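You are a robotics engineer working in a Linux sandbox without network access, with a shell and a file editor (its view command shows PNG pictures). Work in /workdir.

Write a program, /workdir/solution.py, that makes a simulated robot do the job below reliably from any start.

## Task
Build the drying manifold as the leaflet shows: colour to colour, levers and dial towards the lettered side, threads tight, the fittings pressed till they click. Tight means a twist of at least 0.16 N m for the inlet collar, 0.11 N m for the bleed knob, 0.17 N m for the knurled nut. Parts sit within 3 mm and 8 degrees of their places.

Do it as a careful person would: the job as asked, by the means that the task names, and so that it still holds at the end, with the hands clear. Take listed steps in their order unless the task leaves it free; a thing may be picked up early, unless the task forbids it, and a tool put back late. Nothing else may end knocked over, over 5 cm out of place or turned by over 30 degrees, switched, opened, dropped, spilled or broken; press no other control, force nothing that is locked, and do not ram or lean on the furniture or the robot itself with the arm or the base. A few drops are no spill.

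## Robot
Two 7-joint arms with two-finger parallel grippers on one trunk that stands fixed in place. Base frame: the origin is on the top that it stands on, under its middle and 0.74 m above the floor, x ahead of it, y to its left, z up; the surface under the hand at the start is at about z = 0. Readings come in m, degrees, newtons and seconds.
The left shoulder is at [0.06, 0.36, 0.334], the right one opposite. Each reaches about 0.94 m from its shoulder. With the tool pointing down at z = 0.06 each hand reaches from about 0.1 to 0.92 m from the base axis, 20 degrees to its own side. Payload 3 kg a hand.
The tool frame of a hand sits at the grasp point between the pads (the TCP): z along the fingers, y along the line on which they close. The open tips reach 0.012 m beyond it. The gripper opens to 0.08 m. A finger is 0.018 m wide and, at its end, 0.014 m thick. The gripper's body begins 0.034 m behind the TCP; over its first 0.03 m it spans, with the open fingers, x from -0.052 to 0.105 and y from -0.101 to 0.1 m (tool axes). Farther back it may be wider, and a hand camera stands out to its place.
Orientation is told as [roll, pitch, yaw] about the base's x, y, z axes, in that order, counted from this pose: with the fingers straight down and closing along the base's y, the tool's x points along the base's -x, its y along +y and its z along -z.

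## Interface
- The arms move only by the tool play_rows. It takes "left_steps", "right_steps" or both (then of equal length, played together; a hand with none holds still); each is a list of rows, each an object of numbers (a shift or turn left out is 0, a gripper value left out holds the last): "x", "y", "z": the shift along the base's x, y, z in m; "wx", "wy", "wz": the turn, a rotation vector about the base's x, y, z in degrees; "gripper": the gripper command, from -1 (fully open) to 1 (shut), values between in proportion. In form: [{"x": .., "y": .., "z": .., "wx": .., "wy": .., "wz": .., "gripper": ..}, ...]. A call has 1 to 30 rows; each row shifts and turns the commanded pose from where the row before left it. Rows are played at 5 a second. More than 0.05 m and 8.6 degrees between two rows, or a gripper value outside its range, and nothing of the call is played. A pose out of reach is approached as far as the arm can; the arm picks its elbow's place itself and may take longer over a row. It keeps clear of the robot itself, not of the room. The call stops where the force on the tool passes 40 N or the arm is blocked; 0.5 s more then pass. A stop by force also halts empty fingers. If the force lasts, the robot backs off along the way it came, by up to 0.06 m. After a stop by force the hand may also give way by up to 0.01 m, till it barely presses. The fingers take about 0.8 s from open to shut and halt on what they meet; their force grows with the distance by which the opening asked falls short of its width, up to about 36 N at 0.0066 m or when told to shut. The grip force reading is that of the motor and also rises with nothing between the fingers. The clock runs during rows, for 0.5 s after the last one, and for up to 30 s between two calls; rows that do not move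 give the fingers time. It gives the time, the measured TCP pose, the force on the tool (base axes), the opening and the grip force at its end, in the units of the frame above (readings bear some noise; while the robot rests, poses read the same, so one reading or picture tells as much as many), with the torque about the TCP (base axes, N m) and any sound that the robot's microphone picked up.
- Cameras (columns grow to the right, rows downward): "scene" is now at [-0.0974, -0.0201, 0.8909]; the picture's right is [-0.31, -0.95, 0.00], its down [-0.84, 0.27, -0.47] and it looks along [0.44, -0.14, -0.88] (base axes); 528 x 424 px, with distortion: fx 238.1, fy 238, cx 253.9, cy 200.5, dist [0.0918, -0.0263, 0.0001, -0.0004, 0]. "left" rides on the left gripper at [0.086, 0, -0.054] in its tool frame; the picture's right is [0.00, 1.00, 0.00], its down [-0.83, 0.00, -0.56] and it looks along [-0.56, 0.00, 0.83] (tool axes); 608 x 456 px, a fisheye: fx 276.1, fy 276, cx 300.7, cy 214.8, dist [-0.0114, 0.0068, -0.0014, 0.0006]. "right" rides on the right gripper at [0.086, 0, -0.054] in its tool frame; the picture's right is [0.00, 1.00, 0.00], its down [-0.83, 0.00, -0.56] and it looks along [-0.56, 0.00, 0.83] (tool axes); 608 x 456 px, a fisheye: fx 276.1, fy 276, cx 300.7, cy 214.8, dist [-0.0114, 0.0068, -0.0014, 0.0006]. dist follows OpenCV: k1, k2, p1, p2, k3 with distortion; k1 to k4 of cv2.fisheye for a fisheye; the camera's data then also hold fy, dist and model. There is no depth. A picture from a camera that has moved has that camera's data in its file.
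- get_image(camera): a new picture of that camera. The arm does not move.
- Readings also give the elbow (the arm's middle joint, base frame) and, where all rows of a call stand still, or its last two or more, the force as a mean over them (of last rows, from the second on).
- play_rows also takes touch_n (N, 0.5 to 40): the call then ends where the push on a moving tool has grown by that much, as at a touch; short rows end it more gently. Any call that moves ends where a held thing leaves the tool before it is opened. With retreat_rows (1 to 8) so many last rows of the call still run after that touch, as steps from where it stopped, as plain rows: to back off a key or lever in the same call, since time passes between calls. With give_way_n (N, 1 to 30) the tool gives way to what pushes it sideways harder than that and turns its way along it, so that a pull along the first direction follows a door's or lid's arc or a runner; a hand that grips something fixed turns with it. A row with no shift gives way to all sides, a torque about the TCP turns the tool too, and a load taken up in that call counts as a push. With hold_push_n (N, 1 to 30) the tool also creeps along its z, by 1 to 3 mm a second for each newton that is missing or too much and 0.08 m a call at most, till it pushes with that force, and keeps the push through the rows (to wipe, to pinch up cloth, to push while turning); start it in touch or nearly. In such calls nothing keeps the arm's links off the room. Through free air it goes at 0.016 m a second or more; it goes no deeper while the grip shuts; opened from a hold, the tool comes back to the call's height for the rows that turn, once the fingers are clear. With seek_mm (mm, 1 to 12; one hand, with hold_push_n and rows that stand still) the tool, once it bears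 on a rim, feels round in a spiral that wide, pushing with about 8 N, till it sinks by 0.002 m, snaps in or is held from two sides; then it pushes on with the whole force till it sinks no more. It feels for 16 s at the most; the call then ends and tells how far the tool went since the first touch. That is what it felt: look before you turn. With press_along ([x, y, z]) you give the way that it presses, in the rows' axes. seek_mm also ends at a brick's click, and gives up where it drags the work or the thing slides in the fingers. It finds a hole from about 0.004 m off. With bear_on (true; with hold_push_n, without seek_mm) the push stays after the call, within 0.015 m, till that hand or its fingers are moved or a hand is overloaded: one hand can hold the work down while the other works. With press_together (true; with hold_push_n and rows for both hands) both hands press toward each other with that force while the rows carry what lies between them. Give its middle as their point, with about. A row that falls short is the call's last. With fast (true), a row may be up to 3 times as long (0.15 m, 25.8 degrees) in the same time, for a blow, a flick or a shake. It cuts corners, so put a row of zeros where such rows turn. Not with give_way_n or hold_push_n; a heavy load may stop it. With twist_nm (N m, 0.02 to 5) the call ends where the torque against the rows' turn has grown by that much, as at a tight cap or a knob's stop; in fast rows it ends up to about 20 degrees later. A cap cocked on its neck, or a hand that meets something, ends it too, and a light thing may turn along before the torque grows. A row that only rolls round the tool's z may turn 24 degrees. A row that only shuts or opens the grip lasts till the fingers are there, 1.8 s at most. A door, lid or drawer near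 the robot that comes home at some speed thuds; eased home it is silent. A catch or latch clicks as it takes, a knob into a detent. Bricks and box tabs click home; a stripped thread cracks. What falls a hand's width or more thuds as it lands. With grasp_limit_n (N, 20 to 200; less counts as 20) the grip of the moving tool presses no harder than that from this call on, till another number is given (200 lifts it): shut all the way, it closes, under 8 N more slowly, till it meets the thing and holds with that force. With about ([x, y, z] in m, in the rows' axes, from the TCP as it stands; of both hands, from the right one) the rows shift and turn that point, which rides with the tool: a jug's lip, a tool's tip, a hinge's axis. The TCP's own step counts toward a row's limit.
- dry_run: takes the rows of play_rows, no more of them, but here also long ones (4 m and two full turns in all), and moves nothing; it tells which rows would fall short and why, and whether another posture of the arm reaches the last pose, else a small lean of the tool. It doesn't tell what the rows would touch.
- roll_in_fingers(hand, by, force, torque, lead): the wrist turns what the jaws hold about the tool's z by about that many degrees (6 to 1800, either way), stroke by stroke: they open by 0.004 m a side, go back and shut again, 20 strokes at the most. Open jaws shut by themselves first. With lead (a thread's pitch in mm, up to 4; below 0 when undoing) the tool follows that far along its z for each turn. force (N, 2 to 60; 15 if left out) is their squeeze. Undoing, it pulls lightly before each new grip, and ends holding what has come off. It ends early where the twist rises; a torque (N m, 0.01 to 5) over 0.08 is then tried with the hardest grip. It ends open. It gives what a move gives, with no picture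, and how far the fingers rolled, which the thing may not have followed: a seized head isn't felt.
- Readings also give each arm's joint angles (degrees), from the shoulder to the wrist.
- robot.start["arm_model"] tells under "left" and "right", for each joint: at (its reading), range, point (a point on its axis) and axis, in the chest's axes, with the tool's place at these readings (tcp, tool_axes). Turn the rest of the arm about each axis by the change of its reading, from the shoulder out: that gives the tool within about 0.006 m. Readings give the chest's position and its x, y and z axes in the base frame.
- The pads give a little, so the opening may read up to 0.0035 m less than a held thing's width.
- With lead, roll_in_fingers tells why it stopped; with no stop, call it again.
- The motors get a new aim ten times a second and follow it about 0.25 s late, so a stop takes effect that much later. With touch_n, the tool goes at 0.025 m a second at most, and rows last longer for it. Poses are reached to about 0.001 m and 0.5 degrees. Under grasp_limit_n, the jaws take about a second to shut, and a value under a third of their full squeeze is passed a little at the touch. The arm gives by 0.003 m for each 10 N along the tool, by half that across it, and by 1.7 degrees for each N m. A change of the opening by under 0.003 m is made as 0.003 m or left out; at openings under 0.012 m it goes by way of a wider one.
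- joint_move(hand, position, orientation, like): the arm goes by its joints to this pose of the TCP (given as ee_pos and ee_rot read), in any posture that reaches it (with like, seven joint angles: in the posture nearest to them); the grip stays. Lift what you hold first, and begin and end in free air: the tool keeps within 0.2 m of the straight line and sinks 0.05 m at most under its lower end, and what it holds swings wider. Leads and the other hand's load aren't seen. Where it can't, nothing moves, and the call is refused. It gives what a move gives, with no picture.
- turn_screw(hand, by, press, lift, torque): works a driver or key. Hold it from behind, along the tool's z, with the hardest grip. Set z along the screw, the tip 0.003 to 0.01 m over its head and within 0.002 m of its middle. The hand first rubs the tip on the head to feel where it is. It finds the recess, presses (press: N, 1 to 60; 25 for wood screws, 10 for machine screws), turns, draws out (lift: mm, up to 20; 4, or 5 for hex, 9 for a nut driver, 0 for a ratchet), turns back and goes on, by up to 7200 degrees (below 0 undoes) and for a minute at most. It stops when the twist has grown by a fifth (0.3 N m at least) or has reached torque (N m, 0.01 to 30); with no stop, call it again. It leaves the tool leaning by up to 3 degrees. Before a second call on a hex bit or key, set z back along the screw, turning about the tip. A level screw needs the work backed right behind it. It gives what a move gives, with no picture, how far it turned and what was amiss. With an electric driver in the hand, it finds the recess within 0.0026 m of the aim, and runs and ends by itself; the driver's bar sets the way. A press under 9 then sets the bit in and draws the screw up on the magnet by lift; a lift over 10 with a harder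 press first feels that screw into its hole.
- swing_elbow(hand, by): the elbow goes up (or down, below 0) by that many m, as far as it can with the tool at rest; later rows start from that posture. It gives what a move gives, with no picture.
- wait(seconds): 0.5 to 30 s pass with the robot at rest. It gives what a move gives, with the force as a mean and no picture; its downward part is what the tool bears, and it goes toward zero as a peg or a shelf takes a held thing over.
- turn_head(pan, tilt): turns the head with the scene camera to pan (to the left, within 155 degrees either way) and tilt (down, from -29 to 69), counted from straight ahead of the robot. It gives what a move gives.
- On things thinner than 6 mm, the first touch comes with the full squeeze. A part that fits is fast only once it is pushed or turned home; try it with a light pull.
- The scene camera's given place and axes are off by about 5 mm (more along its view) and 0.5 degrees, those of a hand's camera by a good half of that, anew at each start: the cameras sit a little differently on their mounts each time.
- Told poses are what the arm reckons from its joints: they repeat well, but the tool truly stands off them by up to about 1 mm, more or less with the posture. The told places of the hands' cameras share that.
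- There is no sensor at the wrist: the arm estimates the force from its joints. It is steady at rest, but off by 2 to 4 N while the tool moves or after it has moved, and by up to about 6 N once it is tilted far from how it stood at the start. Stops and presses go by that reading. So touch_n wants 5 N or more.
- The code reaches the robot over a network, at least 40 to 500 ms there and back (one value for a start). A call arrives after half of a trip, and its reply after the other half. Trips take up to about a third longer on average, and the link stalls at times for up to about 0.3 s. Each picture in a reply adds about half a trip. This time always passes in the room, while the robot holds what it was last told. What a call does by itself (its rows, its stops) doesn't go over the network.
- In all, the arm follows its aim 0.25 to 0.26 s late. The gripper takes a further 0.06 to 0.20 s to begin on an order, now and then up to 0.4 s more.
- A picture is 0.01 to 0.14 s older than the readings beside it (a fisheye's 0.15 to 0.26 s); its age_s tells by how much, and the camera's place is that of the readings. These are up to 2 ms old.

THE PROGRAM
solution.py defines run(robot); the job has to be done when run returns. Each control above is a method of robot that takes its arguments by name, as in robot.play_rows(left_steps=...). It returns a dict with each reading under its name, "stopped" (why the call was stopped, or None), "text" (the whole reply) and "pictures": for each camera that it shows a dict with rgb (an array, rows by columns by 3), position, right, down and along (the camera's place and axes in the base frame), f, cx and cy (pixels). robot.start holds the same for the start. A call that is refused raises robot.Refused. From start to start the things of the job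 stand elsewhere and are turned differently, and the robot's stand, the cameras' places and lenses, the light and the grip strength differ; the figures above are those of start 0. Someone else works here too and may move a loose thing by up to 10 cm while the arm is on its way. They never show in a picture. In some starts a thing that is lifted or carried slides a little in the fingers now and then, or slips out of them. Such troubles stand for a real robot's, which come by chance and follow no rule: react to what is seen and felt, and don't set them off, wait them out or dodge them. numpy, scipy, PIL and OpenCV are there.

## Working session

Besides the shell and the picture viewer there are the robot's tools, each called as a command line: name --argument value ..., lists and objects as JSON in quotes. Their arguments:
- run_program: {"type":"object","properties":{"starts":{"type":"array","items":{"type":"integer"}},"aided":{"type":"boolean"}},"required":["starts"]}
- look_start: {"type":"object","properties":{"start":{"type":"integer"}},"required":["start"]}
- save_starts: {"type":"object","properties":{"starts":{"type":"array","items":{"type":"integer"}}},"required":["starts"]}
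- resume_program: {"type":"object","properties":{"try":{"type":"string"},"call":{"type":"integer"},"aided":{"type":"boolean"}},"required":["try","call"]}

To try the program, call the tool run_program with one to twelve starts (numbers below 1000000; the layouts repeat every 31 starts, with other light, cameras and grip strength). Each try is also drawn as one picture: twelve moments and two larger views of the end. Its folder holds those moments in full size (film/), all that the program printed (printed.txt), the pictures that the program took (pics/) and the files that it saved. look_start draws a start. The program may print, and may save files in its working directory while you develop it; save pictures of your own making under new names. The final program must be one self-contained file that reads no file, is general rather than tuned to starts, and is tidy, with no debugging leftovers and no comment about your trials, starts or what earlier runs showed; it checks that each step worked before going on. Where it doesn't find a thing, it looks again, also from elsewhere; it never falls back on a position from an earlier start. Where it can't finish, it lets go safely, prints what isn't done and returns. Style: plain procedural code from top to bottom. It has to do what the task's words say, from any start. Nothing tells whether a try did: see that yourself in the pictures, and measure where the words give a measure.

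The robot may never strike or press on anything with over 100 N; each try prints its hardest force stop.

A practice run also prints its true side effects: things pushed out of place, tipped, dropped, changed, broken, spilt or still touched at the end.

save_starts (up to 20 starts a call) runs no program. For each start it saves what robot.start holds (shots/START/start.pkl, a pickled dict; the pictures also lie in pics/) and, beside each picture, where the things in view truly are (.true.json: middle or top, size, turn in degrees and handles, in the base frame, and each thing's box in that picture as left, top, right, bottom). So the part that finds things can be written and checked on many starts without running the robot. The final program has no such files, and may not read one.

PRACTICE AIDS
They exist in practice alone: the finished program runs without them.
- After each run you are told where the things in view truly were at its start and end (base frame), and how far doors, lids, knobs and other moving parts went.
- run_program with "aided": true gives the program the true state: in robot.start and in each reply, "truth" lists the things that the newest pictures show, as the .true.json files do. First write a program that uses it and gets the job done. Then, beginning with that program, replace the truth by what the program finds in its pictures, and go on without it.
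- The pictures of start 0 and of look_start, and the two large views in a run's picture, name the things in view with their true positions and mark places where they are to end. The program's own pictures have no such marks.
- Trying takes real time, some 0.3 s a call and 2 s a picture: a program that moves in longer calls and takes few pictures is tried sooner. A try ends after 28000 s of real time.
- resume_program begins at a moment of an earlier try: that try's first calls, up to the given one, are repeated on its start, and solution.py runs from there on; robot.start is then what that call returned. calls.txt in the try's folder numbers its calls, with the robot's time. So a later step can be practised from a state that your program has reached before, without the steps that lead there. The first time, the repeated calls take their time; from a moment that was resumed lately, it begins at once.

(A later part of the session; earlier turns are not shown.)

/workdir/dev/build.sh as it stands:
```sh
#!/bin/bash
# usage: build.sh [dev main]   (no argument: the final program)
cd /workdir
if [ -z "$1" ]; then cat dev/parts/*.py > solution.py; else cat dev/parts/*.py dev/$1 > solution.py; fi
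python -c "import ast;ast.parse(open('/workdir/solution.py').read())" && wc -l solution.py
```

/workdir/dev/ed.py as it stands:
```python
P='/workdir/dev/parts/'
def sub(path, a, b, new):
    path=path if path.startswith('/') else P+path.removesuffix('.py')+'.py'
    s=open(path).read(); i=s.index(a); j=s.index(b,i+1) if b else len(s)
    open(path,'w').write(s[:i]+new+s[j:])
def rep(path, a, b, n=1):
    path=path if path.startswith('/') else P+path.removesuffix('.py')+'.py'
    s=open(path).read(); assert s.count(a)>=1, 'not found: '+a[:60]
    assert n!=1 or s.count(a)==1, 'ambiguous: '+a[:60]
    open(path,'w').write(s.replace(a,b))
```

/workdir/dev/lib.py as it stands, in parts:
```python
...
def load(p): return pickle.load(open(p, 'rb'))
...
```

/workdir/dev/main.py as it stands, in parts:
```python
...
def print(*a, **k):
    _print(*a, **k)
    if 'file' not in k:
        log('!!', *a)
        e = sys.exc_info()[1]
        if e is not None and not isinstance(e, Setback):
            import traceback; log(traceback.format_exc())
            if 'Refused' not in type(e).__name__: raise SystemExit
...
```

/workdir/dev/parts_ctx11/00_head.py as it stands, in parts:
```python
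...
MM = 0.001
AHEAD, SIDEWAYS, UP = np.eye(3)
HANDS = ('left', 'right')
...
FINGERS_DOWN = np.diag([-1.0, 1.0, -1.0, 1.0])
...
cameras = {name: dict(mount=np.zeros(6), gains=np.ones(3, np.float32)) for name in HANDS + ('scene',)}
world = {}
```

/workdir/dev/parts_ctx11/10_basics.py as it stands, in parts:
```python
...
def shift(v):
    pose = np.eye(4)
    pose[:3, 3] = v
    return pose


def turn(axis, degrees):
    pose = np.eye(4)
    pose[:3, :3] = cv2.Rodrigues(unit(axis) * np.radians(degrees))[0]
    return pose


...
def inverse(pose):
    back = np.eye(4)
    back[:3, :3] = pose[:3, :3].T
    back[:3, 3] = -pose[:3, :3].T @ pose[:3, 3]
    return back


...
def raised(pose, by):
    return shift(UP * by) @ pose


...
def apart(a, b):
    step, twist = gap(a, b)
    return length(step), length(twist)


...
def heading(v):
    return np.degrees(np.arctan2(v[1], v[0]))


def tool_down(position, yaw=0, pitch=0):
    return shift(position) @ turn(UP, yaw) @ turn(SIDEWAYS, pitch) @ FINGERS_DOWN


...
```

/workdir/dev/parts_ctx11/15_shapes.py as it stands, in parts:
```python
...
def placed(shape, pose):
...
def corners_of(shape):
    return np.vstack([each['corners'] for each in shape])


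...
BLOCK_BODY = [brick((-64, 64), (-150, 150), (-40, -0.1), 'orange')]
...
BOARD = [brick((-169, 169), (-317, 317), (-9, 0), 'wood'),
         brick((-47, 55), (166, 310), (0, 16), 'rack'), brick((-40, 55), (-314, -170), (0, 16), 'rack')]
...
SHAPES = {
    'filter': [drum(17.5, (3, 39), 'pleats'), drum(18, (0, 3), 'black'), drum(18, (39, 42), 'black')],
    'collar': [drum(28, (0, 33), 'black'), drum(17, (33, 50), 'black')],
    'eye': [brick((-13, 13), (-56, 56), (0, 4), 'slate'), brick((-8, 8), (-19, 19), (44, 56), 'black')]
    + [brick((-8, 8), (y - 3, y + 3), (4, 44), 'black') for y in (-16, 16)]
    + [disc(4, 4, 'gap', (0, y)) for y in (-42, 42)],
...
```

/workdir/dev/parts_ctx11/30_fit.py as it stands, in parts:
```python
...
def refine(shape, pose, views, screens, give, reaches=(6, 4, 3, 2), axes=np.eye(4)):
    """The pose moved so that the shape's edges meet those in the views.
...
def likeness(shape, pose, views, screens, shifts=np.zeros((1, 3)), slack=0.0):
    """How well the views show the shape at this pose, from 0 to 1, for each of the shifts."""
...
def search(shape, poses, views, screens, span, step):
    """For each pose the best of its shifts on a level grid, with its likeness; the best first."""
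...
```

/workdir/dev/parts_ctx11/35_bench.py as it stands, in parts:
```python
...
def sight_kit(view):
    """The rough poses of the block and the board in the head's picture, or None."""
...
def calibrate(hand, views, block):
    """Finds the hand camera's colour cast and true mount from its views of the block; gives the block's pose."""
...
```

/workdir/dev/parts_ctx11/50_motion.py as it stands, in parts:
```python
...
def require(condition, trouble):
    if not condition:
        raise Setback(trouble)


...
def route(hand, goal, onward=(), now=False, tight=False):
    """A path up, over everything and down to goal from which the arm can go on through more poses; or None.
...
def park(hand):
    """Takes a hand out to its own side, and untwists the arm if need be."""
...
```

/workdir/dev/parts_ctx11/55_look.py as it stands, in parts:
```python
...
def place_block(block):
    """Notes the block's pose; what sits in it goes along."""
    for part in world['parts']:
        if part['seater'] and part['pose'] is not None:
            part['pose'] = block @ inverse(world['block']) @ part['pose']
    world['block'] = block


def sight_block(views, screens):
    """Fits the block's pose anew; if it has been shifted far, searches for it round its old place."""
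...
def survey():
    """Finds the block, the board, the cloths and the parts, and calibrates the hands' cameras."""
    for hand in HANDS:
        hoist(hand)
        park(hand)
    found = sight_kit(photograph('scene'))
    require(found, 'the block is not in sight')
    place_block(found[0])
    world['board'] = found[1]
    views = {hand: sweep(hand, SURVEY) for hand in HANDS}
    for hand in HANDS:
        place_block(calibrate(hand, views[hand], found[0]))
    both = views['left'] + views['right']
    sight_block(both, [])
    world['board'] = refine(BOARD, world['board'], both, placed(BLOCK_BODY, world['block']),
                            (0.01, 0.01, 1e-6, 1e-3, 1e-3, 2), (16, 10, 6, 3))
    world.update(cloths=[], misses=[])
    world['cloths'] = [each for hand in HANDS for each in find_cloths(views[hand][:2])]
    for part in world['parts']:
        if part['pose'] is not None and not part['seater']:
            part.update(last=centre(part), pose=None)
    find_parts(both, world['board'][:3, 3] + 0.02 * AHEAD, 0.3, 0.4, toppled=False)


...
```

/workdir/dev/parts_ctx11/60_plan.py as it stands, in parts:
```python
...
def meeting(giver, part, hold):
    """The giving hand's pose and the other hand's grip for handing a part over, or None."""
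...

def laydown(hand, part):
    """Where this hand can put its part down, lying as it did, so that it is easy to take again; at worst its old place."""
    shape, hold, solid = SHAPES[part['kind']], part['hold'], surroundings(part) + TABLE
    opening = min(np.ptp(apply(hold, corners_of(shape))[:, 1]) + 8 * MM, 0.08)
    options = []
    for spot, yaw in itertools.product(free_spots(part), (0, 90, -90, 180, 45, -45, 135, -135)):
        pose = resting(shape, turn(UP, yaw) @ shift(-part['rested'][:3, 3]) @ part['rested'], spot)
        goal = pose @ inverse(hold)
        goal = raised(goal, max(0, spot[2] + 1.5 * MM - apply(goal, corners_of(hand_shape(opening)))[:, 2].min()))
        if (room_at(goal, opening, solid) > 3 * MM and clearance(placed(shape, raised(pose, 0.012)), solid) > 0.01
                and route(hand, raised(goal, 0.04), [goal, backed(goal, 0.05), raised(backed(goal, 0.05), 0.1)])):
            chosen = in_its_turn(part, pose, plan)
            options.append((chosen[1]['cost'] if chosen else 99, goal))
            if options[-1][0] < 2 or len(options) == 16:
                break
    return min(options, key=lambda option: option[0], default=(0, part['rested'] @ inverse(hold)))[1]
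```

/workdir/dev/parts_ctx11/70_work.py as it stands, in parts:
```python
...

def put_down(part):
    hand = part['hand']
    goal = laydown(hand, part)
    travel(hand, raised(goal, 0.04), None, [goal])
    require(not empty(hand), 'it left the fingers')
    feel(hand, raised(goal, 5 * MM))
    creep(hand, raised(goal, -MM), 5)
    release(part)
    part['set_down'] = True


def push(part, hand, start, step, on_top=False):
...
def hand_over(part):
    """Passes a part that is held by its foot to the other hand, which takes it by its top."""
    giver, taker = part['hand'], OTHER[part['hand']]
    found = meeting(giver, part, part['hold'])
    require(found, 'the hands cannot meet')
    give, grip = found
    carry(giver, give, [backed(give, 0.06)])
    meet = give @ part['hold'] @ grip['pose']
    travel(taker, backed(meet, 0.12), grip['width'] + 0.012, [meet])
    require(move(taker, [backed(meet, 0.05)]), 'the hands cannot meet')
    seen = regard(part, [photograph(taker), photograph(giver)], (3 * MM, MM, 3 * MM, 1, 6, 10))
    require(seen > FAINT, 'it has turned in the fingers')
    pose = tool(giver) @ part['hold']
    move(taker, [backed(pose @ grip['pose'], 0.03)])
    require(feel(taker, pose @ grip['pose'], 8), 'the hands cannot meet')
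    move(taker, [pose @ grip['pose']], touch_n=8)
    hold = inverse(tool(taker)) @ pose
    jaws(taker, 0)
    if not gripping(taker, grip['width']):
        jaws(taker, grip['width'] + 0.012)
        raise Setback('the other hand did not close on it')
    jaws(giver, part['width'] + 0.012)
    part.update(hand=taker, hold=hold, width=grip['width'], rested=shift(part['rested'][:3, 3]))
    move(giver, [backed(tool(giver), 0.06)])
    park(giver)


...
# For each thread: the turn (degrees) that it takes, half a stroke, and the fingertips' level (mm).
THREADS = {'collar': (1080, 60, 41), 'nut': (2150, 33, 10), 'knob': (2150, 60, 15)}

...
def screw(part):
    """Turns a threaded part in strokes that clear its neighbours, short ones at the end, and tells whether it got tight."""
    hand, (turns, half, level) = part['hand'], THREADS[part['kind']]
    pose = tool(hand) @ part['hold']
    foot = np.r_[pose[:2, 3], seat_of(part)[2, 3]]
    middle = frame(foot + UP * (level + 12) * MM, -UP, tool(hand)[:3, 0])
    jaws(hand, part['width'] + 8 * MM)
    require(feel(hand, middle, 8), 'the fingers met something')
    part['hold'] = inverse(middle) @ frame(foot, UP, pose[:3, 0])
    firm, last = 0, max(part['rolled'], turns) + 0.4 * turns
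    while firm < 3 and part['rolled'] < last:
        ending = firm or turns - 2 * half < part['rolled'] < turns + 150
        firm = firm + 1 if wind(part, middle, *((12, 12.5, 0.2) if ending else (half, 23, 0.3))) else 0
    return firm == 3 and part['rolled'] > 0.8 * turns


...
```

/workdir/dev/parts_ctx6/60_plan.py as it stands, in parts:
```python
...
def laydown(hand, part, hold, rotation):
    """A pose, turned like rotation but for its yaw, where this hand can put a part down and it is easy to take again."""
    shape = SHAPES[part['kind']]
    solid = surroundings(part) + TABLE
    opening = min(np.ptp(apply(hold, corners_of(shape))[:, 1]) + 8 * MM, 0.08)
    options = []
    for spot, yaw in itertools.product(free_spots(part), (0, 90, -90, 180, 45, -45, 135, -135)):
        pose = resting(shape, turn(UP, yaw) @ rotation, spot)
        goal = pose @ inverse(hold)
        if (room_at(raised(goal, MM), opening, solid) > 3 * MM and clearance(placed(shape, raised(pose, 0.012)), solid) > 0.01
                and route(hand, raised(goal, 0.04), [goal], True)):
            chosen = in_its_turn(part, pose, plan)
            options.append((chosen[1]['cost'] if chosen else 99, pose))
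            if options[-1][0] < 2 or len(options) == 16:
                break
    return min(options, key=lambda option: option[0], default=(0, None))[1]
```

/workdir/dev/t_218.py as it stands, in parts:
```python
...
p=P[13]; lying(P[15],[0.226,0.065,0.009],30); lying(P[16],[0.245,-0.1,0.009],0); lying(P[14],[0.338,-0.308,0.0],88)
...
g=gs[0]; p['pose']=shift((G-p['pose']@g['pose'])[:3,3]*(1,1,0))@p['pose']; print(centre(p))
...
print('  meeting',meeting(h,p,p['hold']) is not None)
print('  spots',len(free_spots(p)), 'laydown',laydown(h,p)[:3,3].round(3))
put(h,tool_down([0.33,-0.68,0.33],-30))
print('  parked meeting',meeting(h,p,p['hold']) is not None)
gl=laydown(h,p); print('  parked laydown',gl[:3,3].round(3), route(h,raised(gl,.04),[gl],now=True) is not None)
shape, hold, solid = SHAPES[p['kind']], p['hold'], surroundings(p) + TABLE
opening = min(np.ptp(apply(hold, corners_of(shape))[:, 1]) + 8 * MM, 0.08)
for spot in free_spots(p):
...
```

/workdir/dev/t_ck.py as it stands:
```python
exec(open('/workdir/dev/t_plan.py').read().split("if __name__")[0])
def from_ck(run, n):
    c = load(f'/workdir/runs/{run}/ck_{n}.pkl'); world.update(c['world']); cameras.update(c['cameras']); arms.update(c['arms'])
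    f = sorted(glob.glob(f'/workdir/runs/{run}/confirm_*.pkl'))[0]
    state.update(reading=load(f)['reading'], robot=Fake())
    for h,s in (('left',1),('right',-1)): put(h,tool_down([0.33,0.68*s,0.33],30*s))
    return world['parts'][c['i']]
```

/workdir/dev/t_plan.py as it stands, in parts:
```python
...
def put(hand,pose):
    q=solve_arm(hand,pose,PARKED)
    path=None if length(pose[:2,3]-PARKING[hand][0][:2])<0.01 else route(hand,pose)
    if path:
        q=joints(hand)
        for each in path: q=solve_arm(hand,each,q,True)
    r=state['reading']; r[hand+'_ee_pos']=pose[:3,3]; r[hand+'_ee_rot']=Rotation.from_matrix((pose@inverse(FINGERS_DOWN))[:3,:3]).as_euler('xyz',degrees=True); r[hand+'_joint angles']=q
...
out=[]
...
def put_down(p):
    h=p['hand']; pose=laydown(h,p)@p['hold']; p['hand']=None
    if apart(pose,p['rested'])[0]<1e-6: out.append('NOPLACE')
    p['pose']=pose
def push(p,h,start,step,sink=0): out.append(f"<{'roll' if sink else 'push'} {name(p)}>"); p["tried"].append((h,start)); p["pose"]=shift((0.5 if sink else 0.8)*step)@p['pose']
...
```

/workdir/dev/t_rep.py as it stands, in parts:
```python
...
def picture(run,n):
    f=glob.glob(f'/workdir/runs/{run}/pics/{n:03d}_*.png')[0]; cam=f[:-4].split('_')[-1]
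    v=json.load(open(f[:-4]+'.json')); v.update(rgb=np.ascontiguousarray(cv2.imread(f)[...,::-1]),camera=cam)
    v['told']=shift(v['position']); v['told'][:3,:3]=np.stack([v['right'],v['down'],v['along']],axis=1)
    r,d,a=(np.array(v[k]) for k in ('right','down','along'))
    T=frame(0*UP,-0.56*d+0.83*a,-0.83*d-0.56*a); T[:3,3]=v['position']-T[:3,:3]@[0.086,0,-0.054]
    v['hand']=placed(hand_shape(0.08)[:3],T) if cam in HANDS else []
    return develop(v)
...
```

View /tmp/a.png

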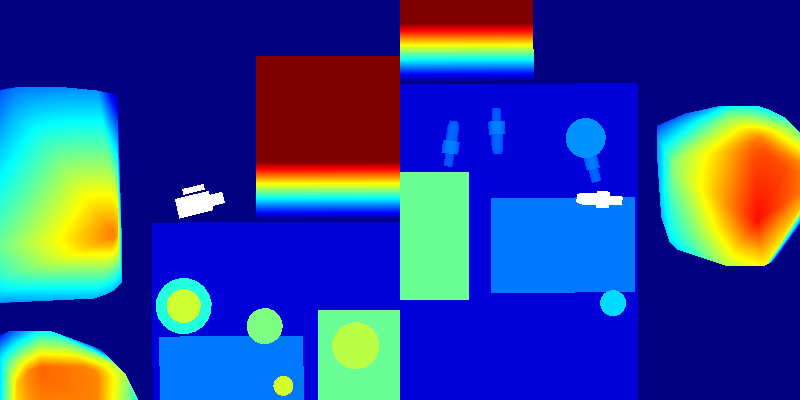

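```bash
cd /workdir && export OMP_NUM_THREADS=1 OPENBLAS_NUM_THREADS=1 && python - <<'EOF'
exec(open('/workdir/dev/lib.py').read())
np.set_printoptions(precision=1)
def rel(w): 
    r=inverse(w['block']@turn(UP,0))@w['board']; return f"board {w['board'][:2,3]*1000} {heading(w['board'][:3,0]):.1f} block {w['block'][:2,3]*1000} {heading(w['block'][:3,0]):.1f}"
for f in ('/tmp/w8.pkl','/tmp/w2042.pkl'): print(f,rel(load(f)['world']))
for d in sorted(glob.glob('/workdir/runs/03[5-7]_start*')):
    fs=sorted(glob.glob(d+'/ck_*.pkl'),key=lambda f:int(f.split('_')[-1][:-4]))
    if fs: print(d[-12:],rel(load(fs[0])['world']))
EOF
sed -n 1,34p dev/parts/30_fit.py; sed -n 66,132p dev/parts/30_fit.py
```

```text
/tmp/w8.pkl board [ 388.  -181.3] 0.1 block [ 405.1 -179.6] -0.0
/tmp/w2042.pkl board [ 359.2 -181.1] 0.1 block [ 402.5 -179.1] -1.1
036_start161 board [ 358.6 -281. ] -0.0 block [ 405.2 -279.7] 0.1
036_start167 board [ 358.4 -181.6] 0.0 block [ 405.2 -179.8] 0.1
036_start180 board [ 357.9 -181.2] -0.0 block [ 404.6 -180.5] -0.2
036_start182 board [ 358.3 -180.9] -0.0 block [ 404.5 -180. ] -0.3
036_start183 board [ 358.1 -281.2] 0.1 block [ 405.5 -280.2] 0.3
036_start184 board [ 358.1 -181.1] -0.0 block [ 389.5 -176.7] -3.0
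037_start192 board [ 358.1 -280.4] 0.0 block [ 404.9 -280.1] 0.0
037_start196 board [ 357.6 -181.1] -0.0 block [ 404.7 -179.6] 0.1
037_start197 board [ 357.7 -180.1] 0.0 block [ 404.7 -179.8] 0.0
037_start199 board [ 358.8 -279.8] 0.0 block [ 405.3 -279.5] -0.0
037_start202 board [ 358.1 -180.8] -0.0 block [ 404.9 -180.1] -0.1
037_start203 board [ 359.3 -181. ] 0.0 block [ 373.4 -172.5] -178.7
037_start205 board [358.2  19.3] -0.1 block [404.7  19.8] -0.2
037_start211 board [ 359.3 -181. ] -0.1 block [ 404.9 -180.8] -0.4
037_start213 board [ 358.2 -180.7] -0.0 block [ 405.  -180.3] 0.0
037_start214 board [ 358.2 -280.7] 0.1 block [ 405.2 -279.8] 0.2
037_start215 board [ 358.2 -181. ] 0.0 block [ 390.5 -176. ] -2.5


# ---------------------------------------------------------------- fitting shapes to pictures

def outline(shape, eye, spacing):
    """Points along the edges of a shape that show from eye, with their outward directions and their paints."""
    facing = frame(eye, middle_of(shape) - eye, (0.31, 0.53, 0.79))[:3, :3]
    points, along, owners = [], [], []
    for index, each in enumerate(shape):
        corners = each['corners']
        seen = (corners - eye) @ facing
        flat = seen[:, :2] * (seen[0, 2] / seen[:, 2:])
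        loop = cv2.convexHull(np.float32(flat / MM), returnPoints=False)[:, 0]
        onward = np.roll(loop, -1)
        sides = length(flat[onward] - flat[loop])
        run = np.cumsum(sides)
        count = max(12, int(run[-1] / spacing))
        at = (np.arange(count) + 0.5) * run[-1] / count
        side = np.searchsorted(run, at)
        along.append((corners[onward] - corners[loop])[side])
        points.append(corners[onward[side]] - along[-1] * ((run[side] - at) / sides[side])[:, None])
        owners += [index] * count
    points = np.vstack(points)
    outward = unit(cross(np.vstack(along), points - eye))
    both = np.vstack([points - 0.4 * MM * outward, points + 0.9 * MM * outward])
    inside, outside = cast(shape, eye, both - eye)[0].reshape(2, -1)
    paints = np.array([each['paint'] for each in shape] + [''])
    keep = (inside == owners) & (paints[inside] != paints[outside])
    return points[keep], outward[keep], paints[inside[keep]]


def solve(residual, give, drift):
    """The step that makes residual small, with outliers set aside; give and drift hold it near its origin."""
    first = residual(np.zeros(len(give)))
    return strength


def edges(shape, pose, view, screens, reach):
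    """The shape's edge points with the pixels where the view shows them, their normals and their weights."""
    points, pixels, normals, paints, _ = marks(shape, pose, view, screens, size_of(shape) / 30)
    offsets = np.arange(-reach, reach + 0.1, 0.5)
    weights = np.zeros(len(points))
    for paint in set(paints):
        own = paints == paint
        across = normals[own][:, None]
        strength = edge_strength(view, paint, pixels[own][:, None] + offsets[:, None] * across, across, 1)
        best = (strength * (1 - 0.5 * (offsets / reach) ** 2)).argmax(axis=1)
        near = strength * (abs(offsets - offsets[best][:, None]) < 1.6)
        peak = np.maximum(near - 0.6 * near.max(axis=1, keepdims=True), 0)
        pixels[own] += across[:, 0] * (peak @ offsets / (peak.sum(axis=1) + 1e-9))[:, None]
        weights[own] = np.clip(near.max(axis=1) / 0.25 - 0.15, 0, 1) * min(1, PAINTS[paint][4])
    return points, pixels, normals, weights


def misfit(view, pose, found):
    points, pixels, normals, weights = found
    return ((project(view, apply(pose, points)) - pixels) * normals).sum(axis=1) * weights


def refine(shape, pose, views, screens, give, reaches=(6, 4, 3, 2), axes=np.eye(4)):
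    """The pose moved so that the shape's edges meet those in the views.

    give tells how far it may go along and round each of the axes, in m and degrees."""
    about = shift(apply(pose, middle_of(shape)) - axes[:3, 3]) @ axes
    moved, drift = lambda step: about @ nudge(step) @ inverse(about) @ pose, np.zeros(6)
    for reach in reaches:
        found = [edges(shape, moved(drift), view, screens, reach) for view in views]
        drift = drift + solve(lambda step: np.concatenate(
            [misfit(view, moved(drift + step), each) for view, each in zip(views, found)]), np.array(give), drift)
    return moved(drift)


def likeness(shape, pose, views, screens, shifts=np.zeros((1, 3)), slack=0.0):
    """How well the views show the shape at this pose, from 0 to 1, for each of the shifts."""
    middle = apply(pose, middle_of(shape))
    agreed, asked = np.zeros(len(shifts)), 12.0
    for view in views:
        _, pixels, normals, paints, hidden = marks(shape, pose, view, screens, size_of(shape) / 14)
        agreed, asked = agreed + 0.15 * hidden, asked + 0.5 * hidden
        slide = project(view, middle + shifts) - project(view, middle)
        margin = 1.5 + slack * view['f'] / length(middle - view['pose'][:3, 3])
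        for paint in set(paints):
            own = paints == paint
            spots = pixels[own] + slide[:, None]
            along = normals[own] @ [[0, 1], [-1, 0]] * margin
            clutter = length(sample(view['tones'], spots + along) - sample(view['tones'], spots - along))
            strength = edge_strength(view, paint, spots, normals[own], margin) - 0.6 * clutter
            agreed += PAINTS[paint][4] * np.clip(strength / 0.3, 0, 1).sum(axis=1)
            asked += PAINTS[paint][4] * own.sum()
    return agreed / asked


def search(shape, poses, views, screens, span, step):
    """For each pose the best of its shifts on a level grid, with its likeness; the best first."""
    line = np.arange(-span, span + step / 2, step)
    shifts = np.array([(x, y, 0) for x in line for y in line])
    results = []
    for pose in poses:
        scores = likeness(shape, pose, views, screens, shifts, step / 2)
        results.append((scores.max(), shift(shifts[scores.argmax()]) @ pose))
    return sorted(results, key=lambda result: -result[0])
```

```bash
cd /workdir && export OMP_NUM_THREADS=1 OPENBLAS_NUM_THREADS=1 && cat > dev/t_board.py <<'EOF'
exec(open('/workdir/dev/t_rep.py').read().split("if __name__=='__main__':\n    replay")[0])
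np.set_printoptions(precision=1)
def one(run):
    for c in cameras.values(): c['mount'] = np.zeros(6); c['gains'] = np.ones(3, np.float32)
    fs=sorted(glob.glob(f'/workdir/runs/{run}/pics/*.png'),key=lambda f:int(os.path.basename(f).split('_')[0]))[3:20]
    vs=[picture(run,int(os.path.basename(f).split('_')[0])) for f in fs]
    world.update(parts=[]); found=sight_kit(vs[0]); place_block(found[0])
    views={h:[v for v in vs[1:] if v['camera']==h] for h in HANDS}
    for h in HANDS: place_block(calibrate(h,views[h],found[0]))
    both=views['left']+views['right']; sight_block(both,[])
    scr=placed(BLOCK_BODY,world['block']); t=time.time()
    R=search(BOARD,[found[1]@turn(UP,y) for y in (-4,-2,0,2,4)],both,scr,0.06,5*MM); t=time.time()-t
    b=refine(BOARD,R[0][1],both,scr,(0.01,0.01,1e-6,1e-3,1e-3,2),(16,10,6,3))
    f=lambda p:f"{p[:2,3]*1000} {heading(p[:3,0]):.1f}"
    sc=likeness(BOARD,b,both,scr,np.array([(x,0,0) for x in np.arange(-0.04,0.041,0.01)]),2.5*MM)
    print(run,len(both),'rough',f(found[1]),'search',f(R[0][1]),round(R[0][0],2),f'{t:.1f}s','fine',f(b),(sc*100).round(),flush=True)
Pool(2).map(one,[os.path.basename(d) for d in sorted(glob.glob('/workdir/runs/038_*'))],1)
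EOF
python dev/t_board.py
```

```text
038_start218 16 rough [375.2  19.1] -0.1 search [360.2  19.1] -0.1 0.3 8.0s fine [358.4  19.6] -0.1 [17. 19. 20. 22. 37. 22. 20. 19. 19.]
038_start217 16 rough [ 363.1 -168.1] -0.5 search [ 358.1 -173.1] -0.5 0.46 8.3s fine [ 359.6 -180.4] 0.0 [18. 21. 23. 25. 56. 25. 23. 21. 20.]
038_start219 16 rough [ 370.6 -171.6] 0.5 search [ 360.6 -191.6] 0.5 0.44 6.1s fine [ 358.4 -180.6] 0.0 [21. 23. 25. 27. 57. 27. 25. 24. 23.]
038_start220 16 rough [ 365.9 -170.9] 0.3 search [ 360.9 -185.9] 0.3 0.43 6.2s fine [ 358.7 -181.2] 0.0 [18. 20. 23. 25. 56. 25. 23. 21. 20.]
038_start221 16 rough [ 370.7 -180.8] 0.0 search [ 360.7 -180.8] 0.0 0.48 6.8s fine [ 357.5 -181.4] -0.0 [19. 24. 25. 27. 57. 28. 26. 24. 24.]
038_start222 16 rough [ 380.8 -180.1] 0.0 search [ 360.8 -180.1] 0.0 0.38 6.2s fine [ 358.5 -181.3] 0.0 [20. 22. 22. 25. 52. 25. 23. 22. 22.]
038_start229 16 rough [ 367.6 -179.2] -0.4 search [ 357.6 -179.2] -0.4 0.55 7.4s fine [ 358.2 -180.4] -0.0 [20. 24. 25. 28. 63. 28. 26. 24. 22.]
038_start224 16 rough [ 358.4 -168.6] 0.0 search [ 358.4 -173.6] 0.0 0.43 6.9s fine [ 357.7 -181.1] 0.1 [19. 22. 25. 25. 56. 26. 24. 22. 21.]
038_start244 16 rough [ 356.1 -169.2] 0.5 search [ 356.1 -174.2] 0.5 0.45 7.0s fine [ 358.1 -180.7] -0.0 [19. 22. 25. 27. 57. 27. 25. 22. 21.]
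038_start230 16 rough [ 353.9 -273.1] 0.5 search [ 358.9 -288.1] 0.5 0.5 7.7s fine [ 358.3 -280.2] -0.0 [20. 22. 25. 27. 58. 27. 25. 22. 20.]
```

```bash
cd /workdir && export OMP_NUM_THREADS=1 OPENBLAS_NUM_THREADS=1 && python - <<'EOF'
exec(open('/workdir/dev/ed.py').read())
rep('55_look', """    world['board'] = refine(BOARD, world['board'], both, placed(BLOCK_BODY, world['block']),
                            (0.01, 0.01, 1e-6, 1e-3, 1e-3, 2), (16, 10, 6, 3))
""", """    screens = placed(BLOCK_BODY, world['block'])
    board = search(BOARD, [found[1] @ turn(UP, yaw) for yaw in (-2, 0, 2)], both, screens, 0.06, 5 * MM)[0][1]
    world['board'] = refine(BOARD, board, both, screens, (0.01, 0.01, 1e-6, 1e-3, 1e-3, 2), (16, 16, 10, 6, 3))
""")
rep('60_plan', '''def laydown(hand, part):
    """Where this hand can put its part down, lying as it did, so that it is easy to take again; at worst its old place."""''',
'''def laydown(hand, part, lying):
    """Where this hand can put its part down, lying like this, so that it is easy to take again; or None."""''')
rep('60_plan', "turn(UP, yaw) @ shift(-part['rested'][:3, 3]) @ part['rested'], spot)", "turn(UP, yaw) @ shift(-lying[:3, 3]) @ lying, spot)")
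rep('60_plan', "default=(0, part['rested'] @ inverse(hold)))[1]", "default=(0, None))[1]")
rep('70_work', """def put_down(part):
    hand = part['hand']
    goal = laydown(hand, part)
""", '''def put_down(part):
    """Sets a part down in the open: lying as it did, or else with the fingers straight down; at worst in its old place."""
    hand = part['hand']
    goal = laydown(hand, part, part['rested'])
    for lying in (part['rested'], FINGERS_DOWN @ part['hold']):
        if goal is None:
            park(hand)
            goal = laydown(hand, part, lying)
    if goal is None:
        goal = part['rested'] @ inverse(part['hold'])
''')
rep('70_work', """    found = meeting(giver, part, part['hold'])
    require(found, 'the hands cannot meet')
""", """    found = meeting(giver, part, part['hold'])
    if not found:
        park(giver)
        found = meeting(giver, part, part['hold'])
    require(found, 'the hands cannot meet')
""")
rep('70_work', "THREADS = {'collar': (1080, 60, 41), 'nut': (2150, 33, 10), 'knob': (2150, 60, 15)}", "THREADS = {'collar': (1050, 60, 41), 'nut': (2150, 33, 10), 'knob': (2130, 60, 15)}")
rep('70_work', '''    """Turns a threaded part in strokes that clear its neighbours, short ones at the end, and tells whether it got tight."""''',
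'''    """Turns a threaded part in strokes that clear its neighbours, short ones at the end, and tells whether it got tight.

    The twist reading is noisy, so several strokes in a row have to end on it; more of them before the thread's full turn."""''')
rep('70_work', "    while firm < 3 and part['rolled'] < last:", "    while firm < (3 if part['rolled'] > turns + 20 else 7) and part['rolled'] < last:")
rep('70_work', "    return firm == 3 and part['rolled'] > 0.8 * turns", "    return firm >= 3 and part['rolled'] > 0.8 * turns")
EOF
diff -r dev/parts dev/parts_ctx11 | grep -c '^<'
python - <<'EOF'
s=open('/workdir/dev/t_plan.py').read()
s=s.replace("""    h=p['hand']; pose=laydown(h,p)@p['hold']; p['hand']=None
    if apart(pose,p['rested'])[0]<1e-6: out.append('NOPLACE')
""","""    h=p['hand']; g=laydown(h,p,p['rested']); p['hand']=None
    if g is None: out.append('NOPLACE')
    pose=p['rested'] if g is None else g@p['hold']
""")
open('/workdir/dev/t_plan.py','w').write(s)
s=open('/workdir/dev/t_218.py').read().split("print('  spots'")[0]+"""
put(h,tool_down([0.33,-0.68,0.33],-30))
print(laydown(h,p,p['rested'])); t=time.time()
gl=laydown(h,p,FINGERS_DOWN@p['hold']); print(gl, time.time()-t, route(h,raised(gl,.04),[gl],now=True) is not None, corners_of(placed(SHAPES[p['kind']],gl@p['hold']))[:,2].min())
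"""
open('/workdir/dev/t_218b.py','w').write(s)
EOF
python dev/t_218b.py | tail -8; python dev/t_rep.py 8
```

```text
24
  q [-29. -71. 109. 133.  49.  63.  98.] [[-164.  -99. -164.    6. -164.  -33. -209.]
 [ 164.   99.  164.  174.  164.  179.  119.]]
  meeting True
None
[[-1.    0.    0.    0.25]
 [-0.    1.   -0.   -0.04]
 [ 0.    0.   -1.    0.04]
 [ 0.    0.    0.    1.  ]] 0.9263818264007568 True 0.008999955769149335
[0.3  0.15 0.  ] [0.45 0.3  0.08]
[0.48 0.17 0.  ] [0.69 0.35 0.08]
[ 0.38 -0.68  0.  ] [ 0.54 -0.52  0.09]
blue valve [0.58 0.09 0.01] 0.8573533198513609
('left', np.float64(4.5822827388842375)) True
yellow tail [ 0.44 -0.46  0.02] 0.8457530302585935
('right', np.float64(4.250000000034389)) True
```

```bash
cd /workdir && export OMP_NUM_THREADS=1 OPENBLAS_NUM_THREADS=1 && timeout 200 python dev/t_plan.py 8 9; dev/build.sh && cp solution.py dev/solution_v2.py && python -m pyflakes solution.py 2>&1 | head
```

```text
9: | [nut lt1] [nut lt1] [yelval la4] [redtai ra4] [blutai rt4] [yeltai ra6] [gretai ra3] 51s
8: [col lt0] [bluval la6] | [nut lt3] [nut lt3] [kno rt1] [sto la5] [sto la3] [redval ra4] [redtai rt3] [yeltai rt0] [gretai ra3] 101s
1958 solution.py
python3.13: No module named pyflakes
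```

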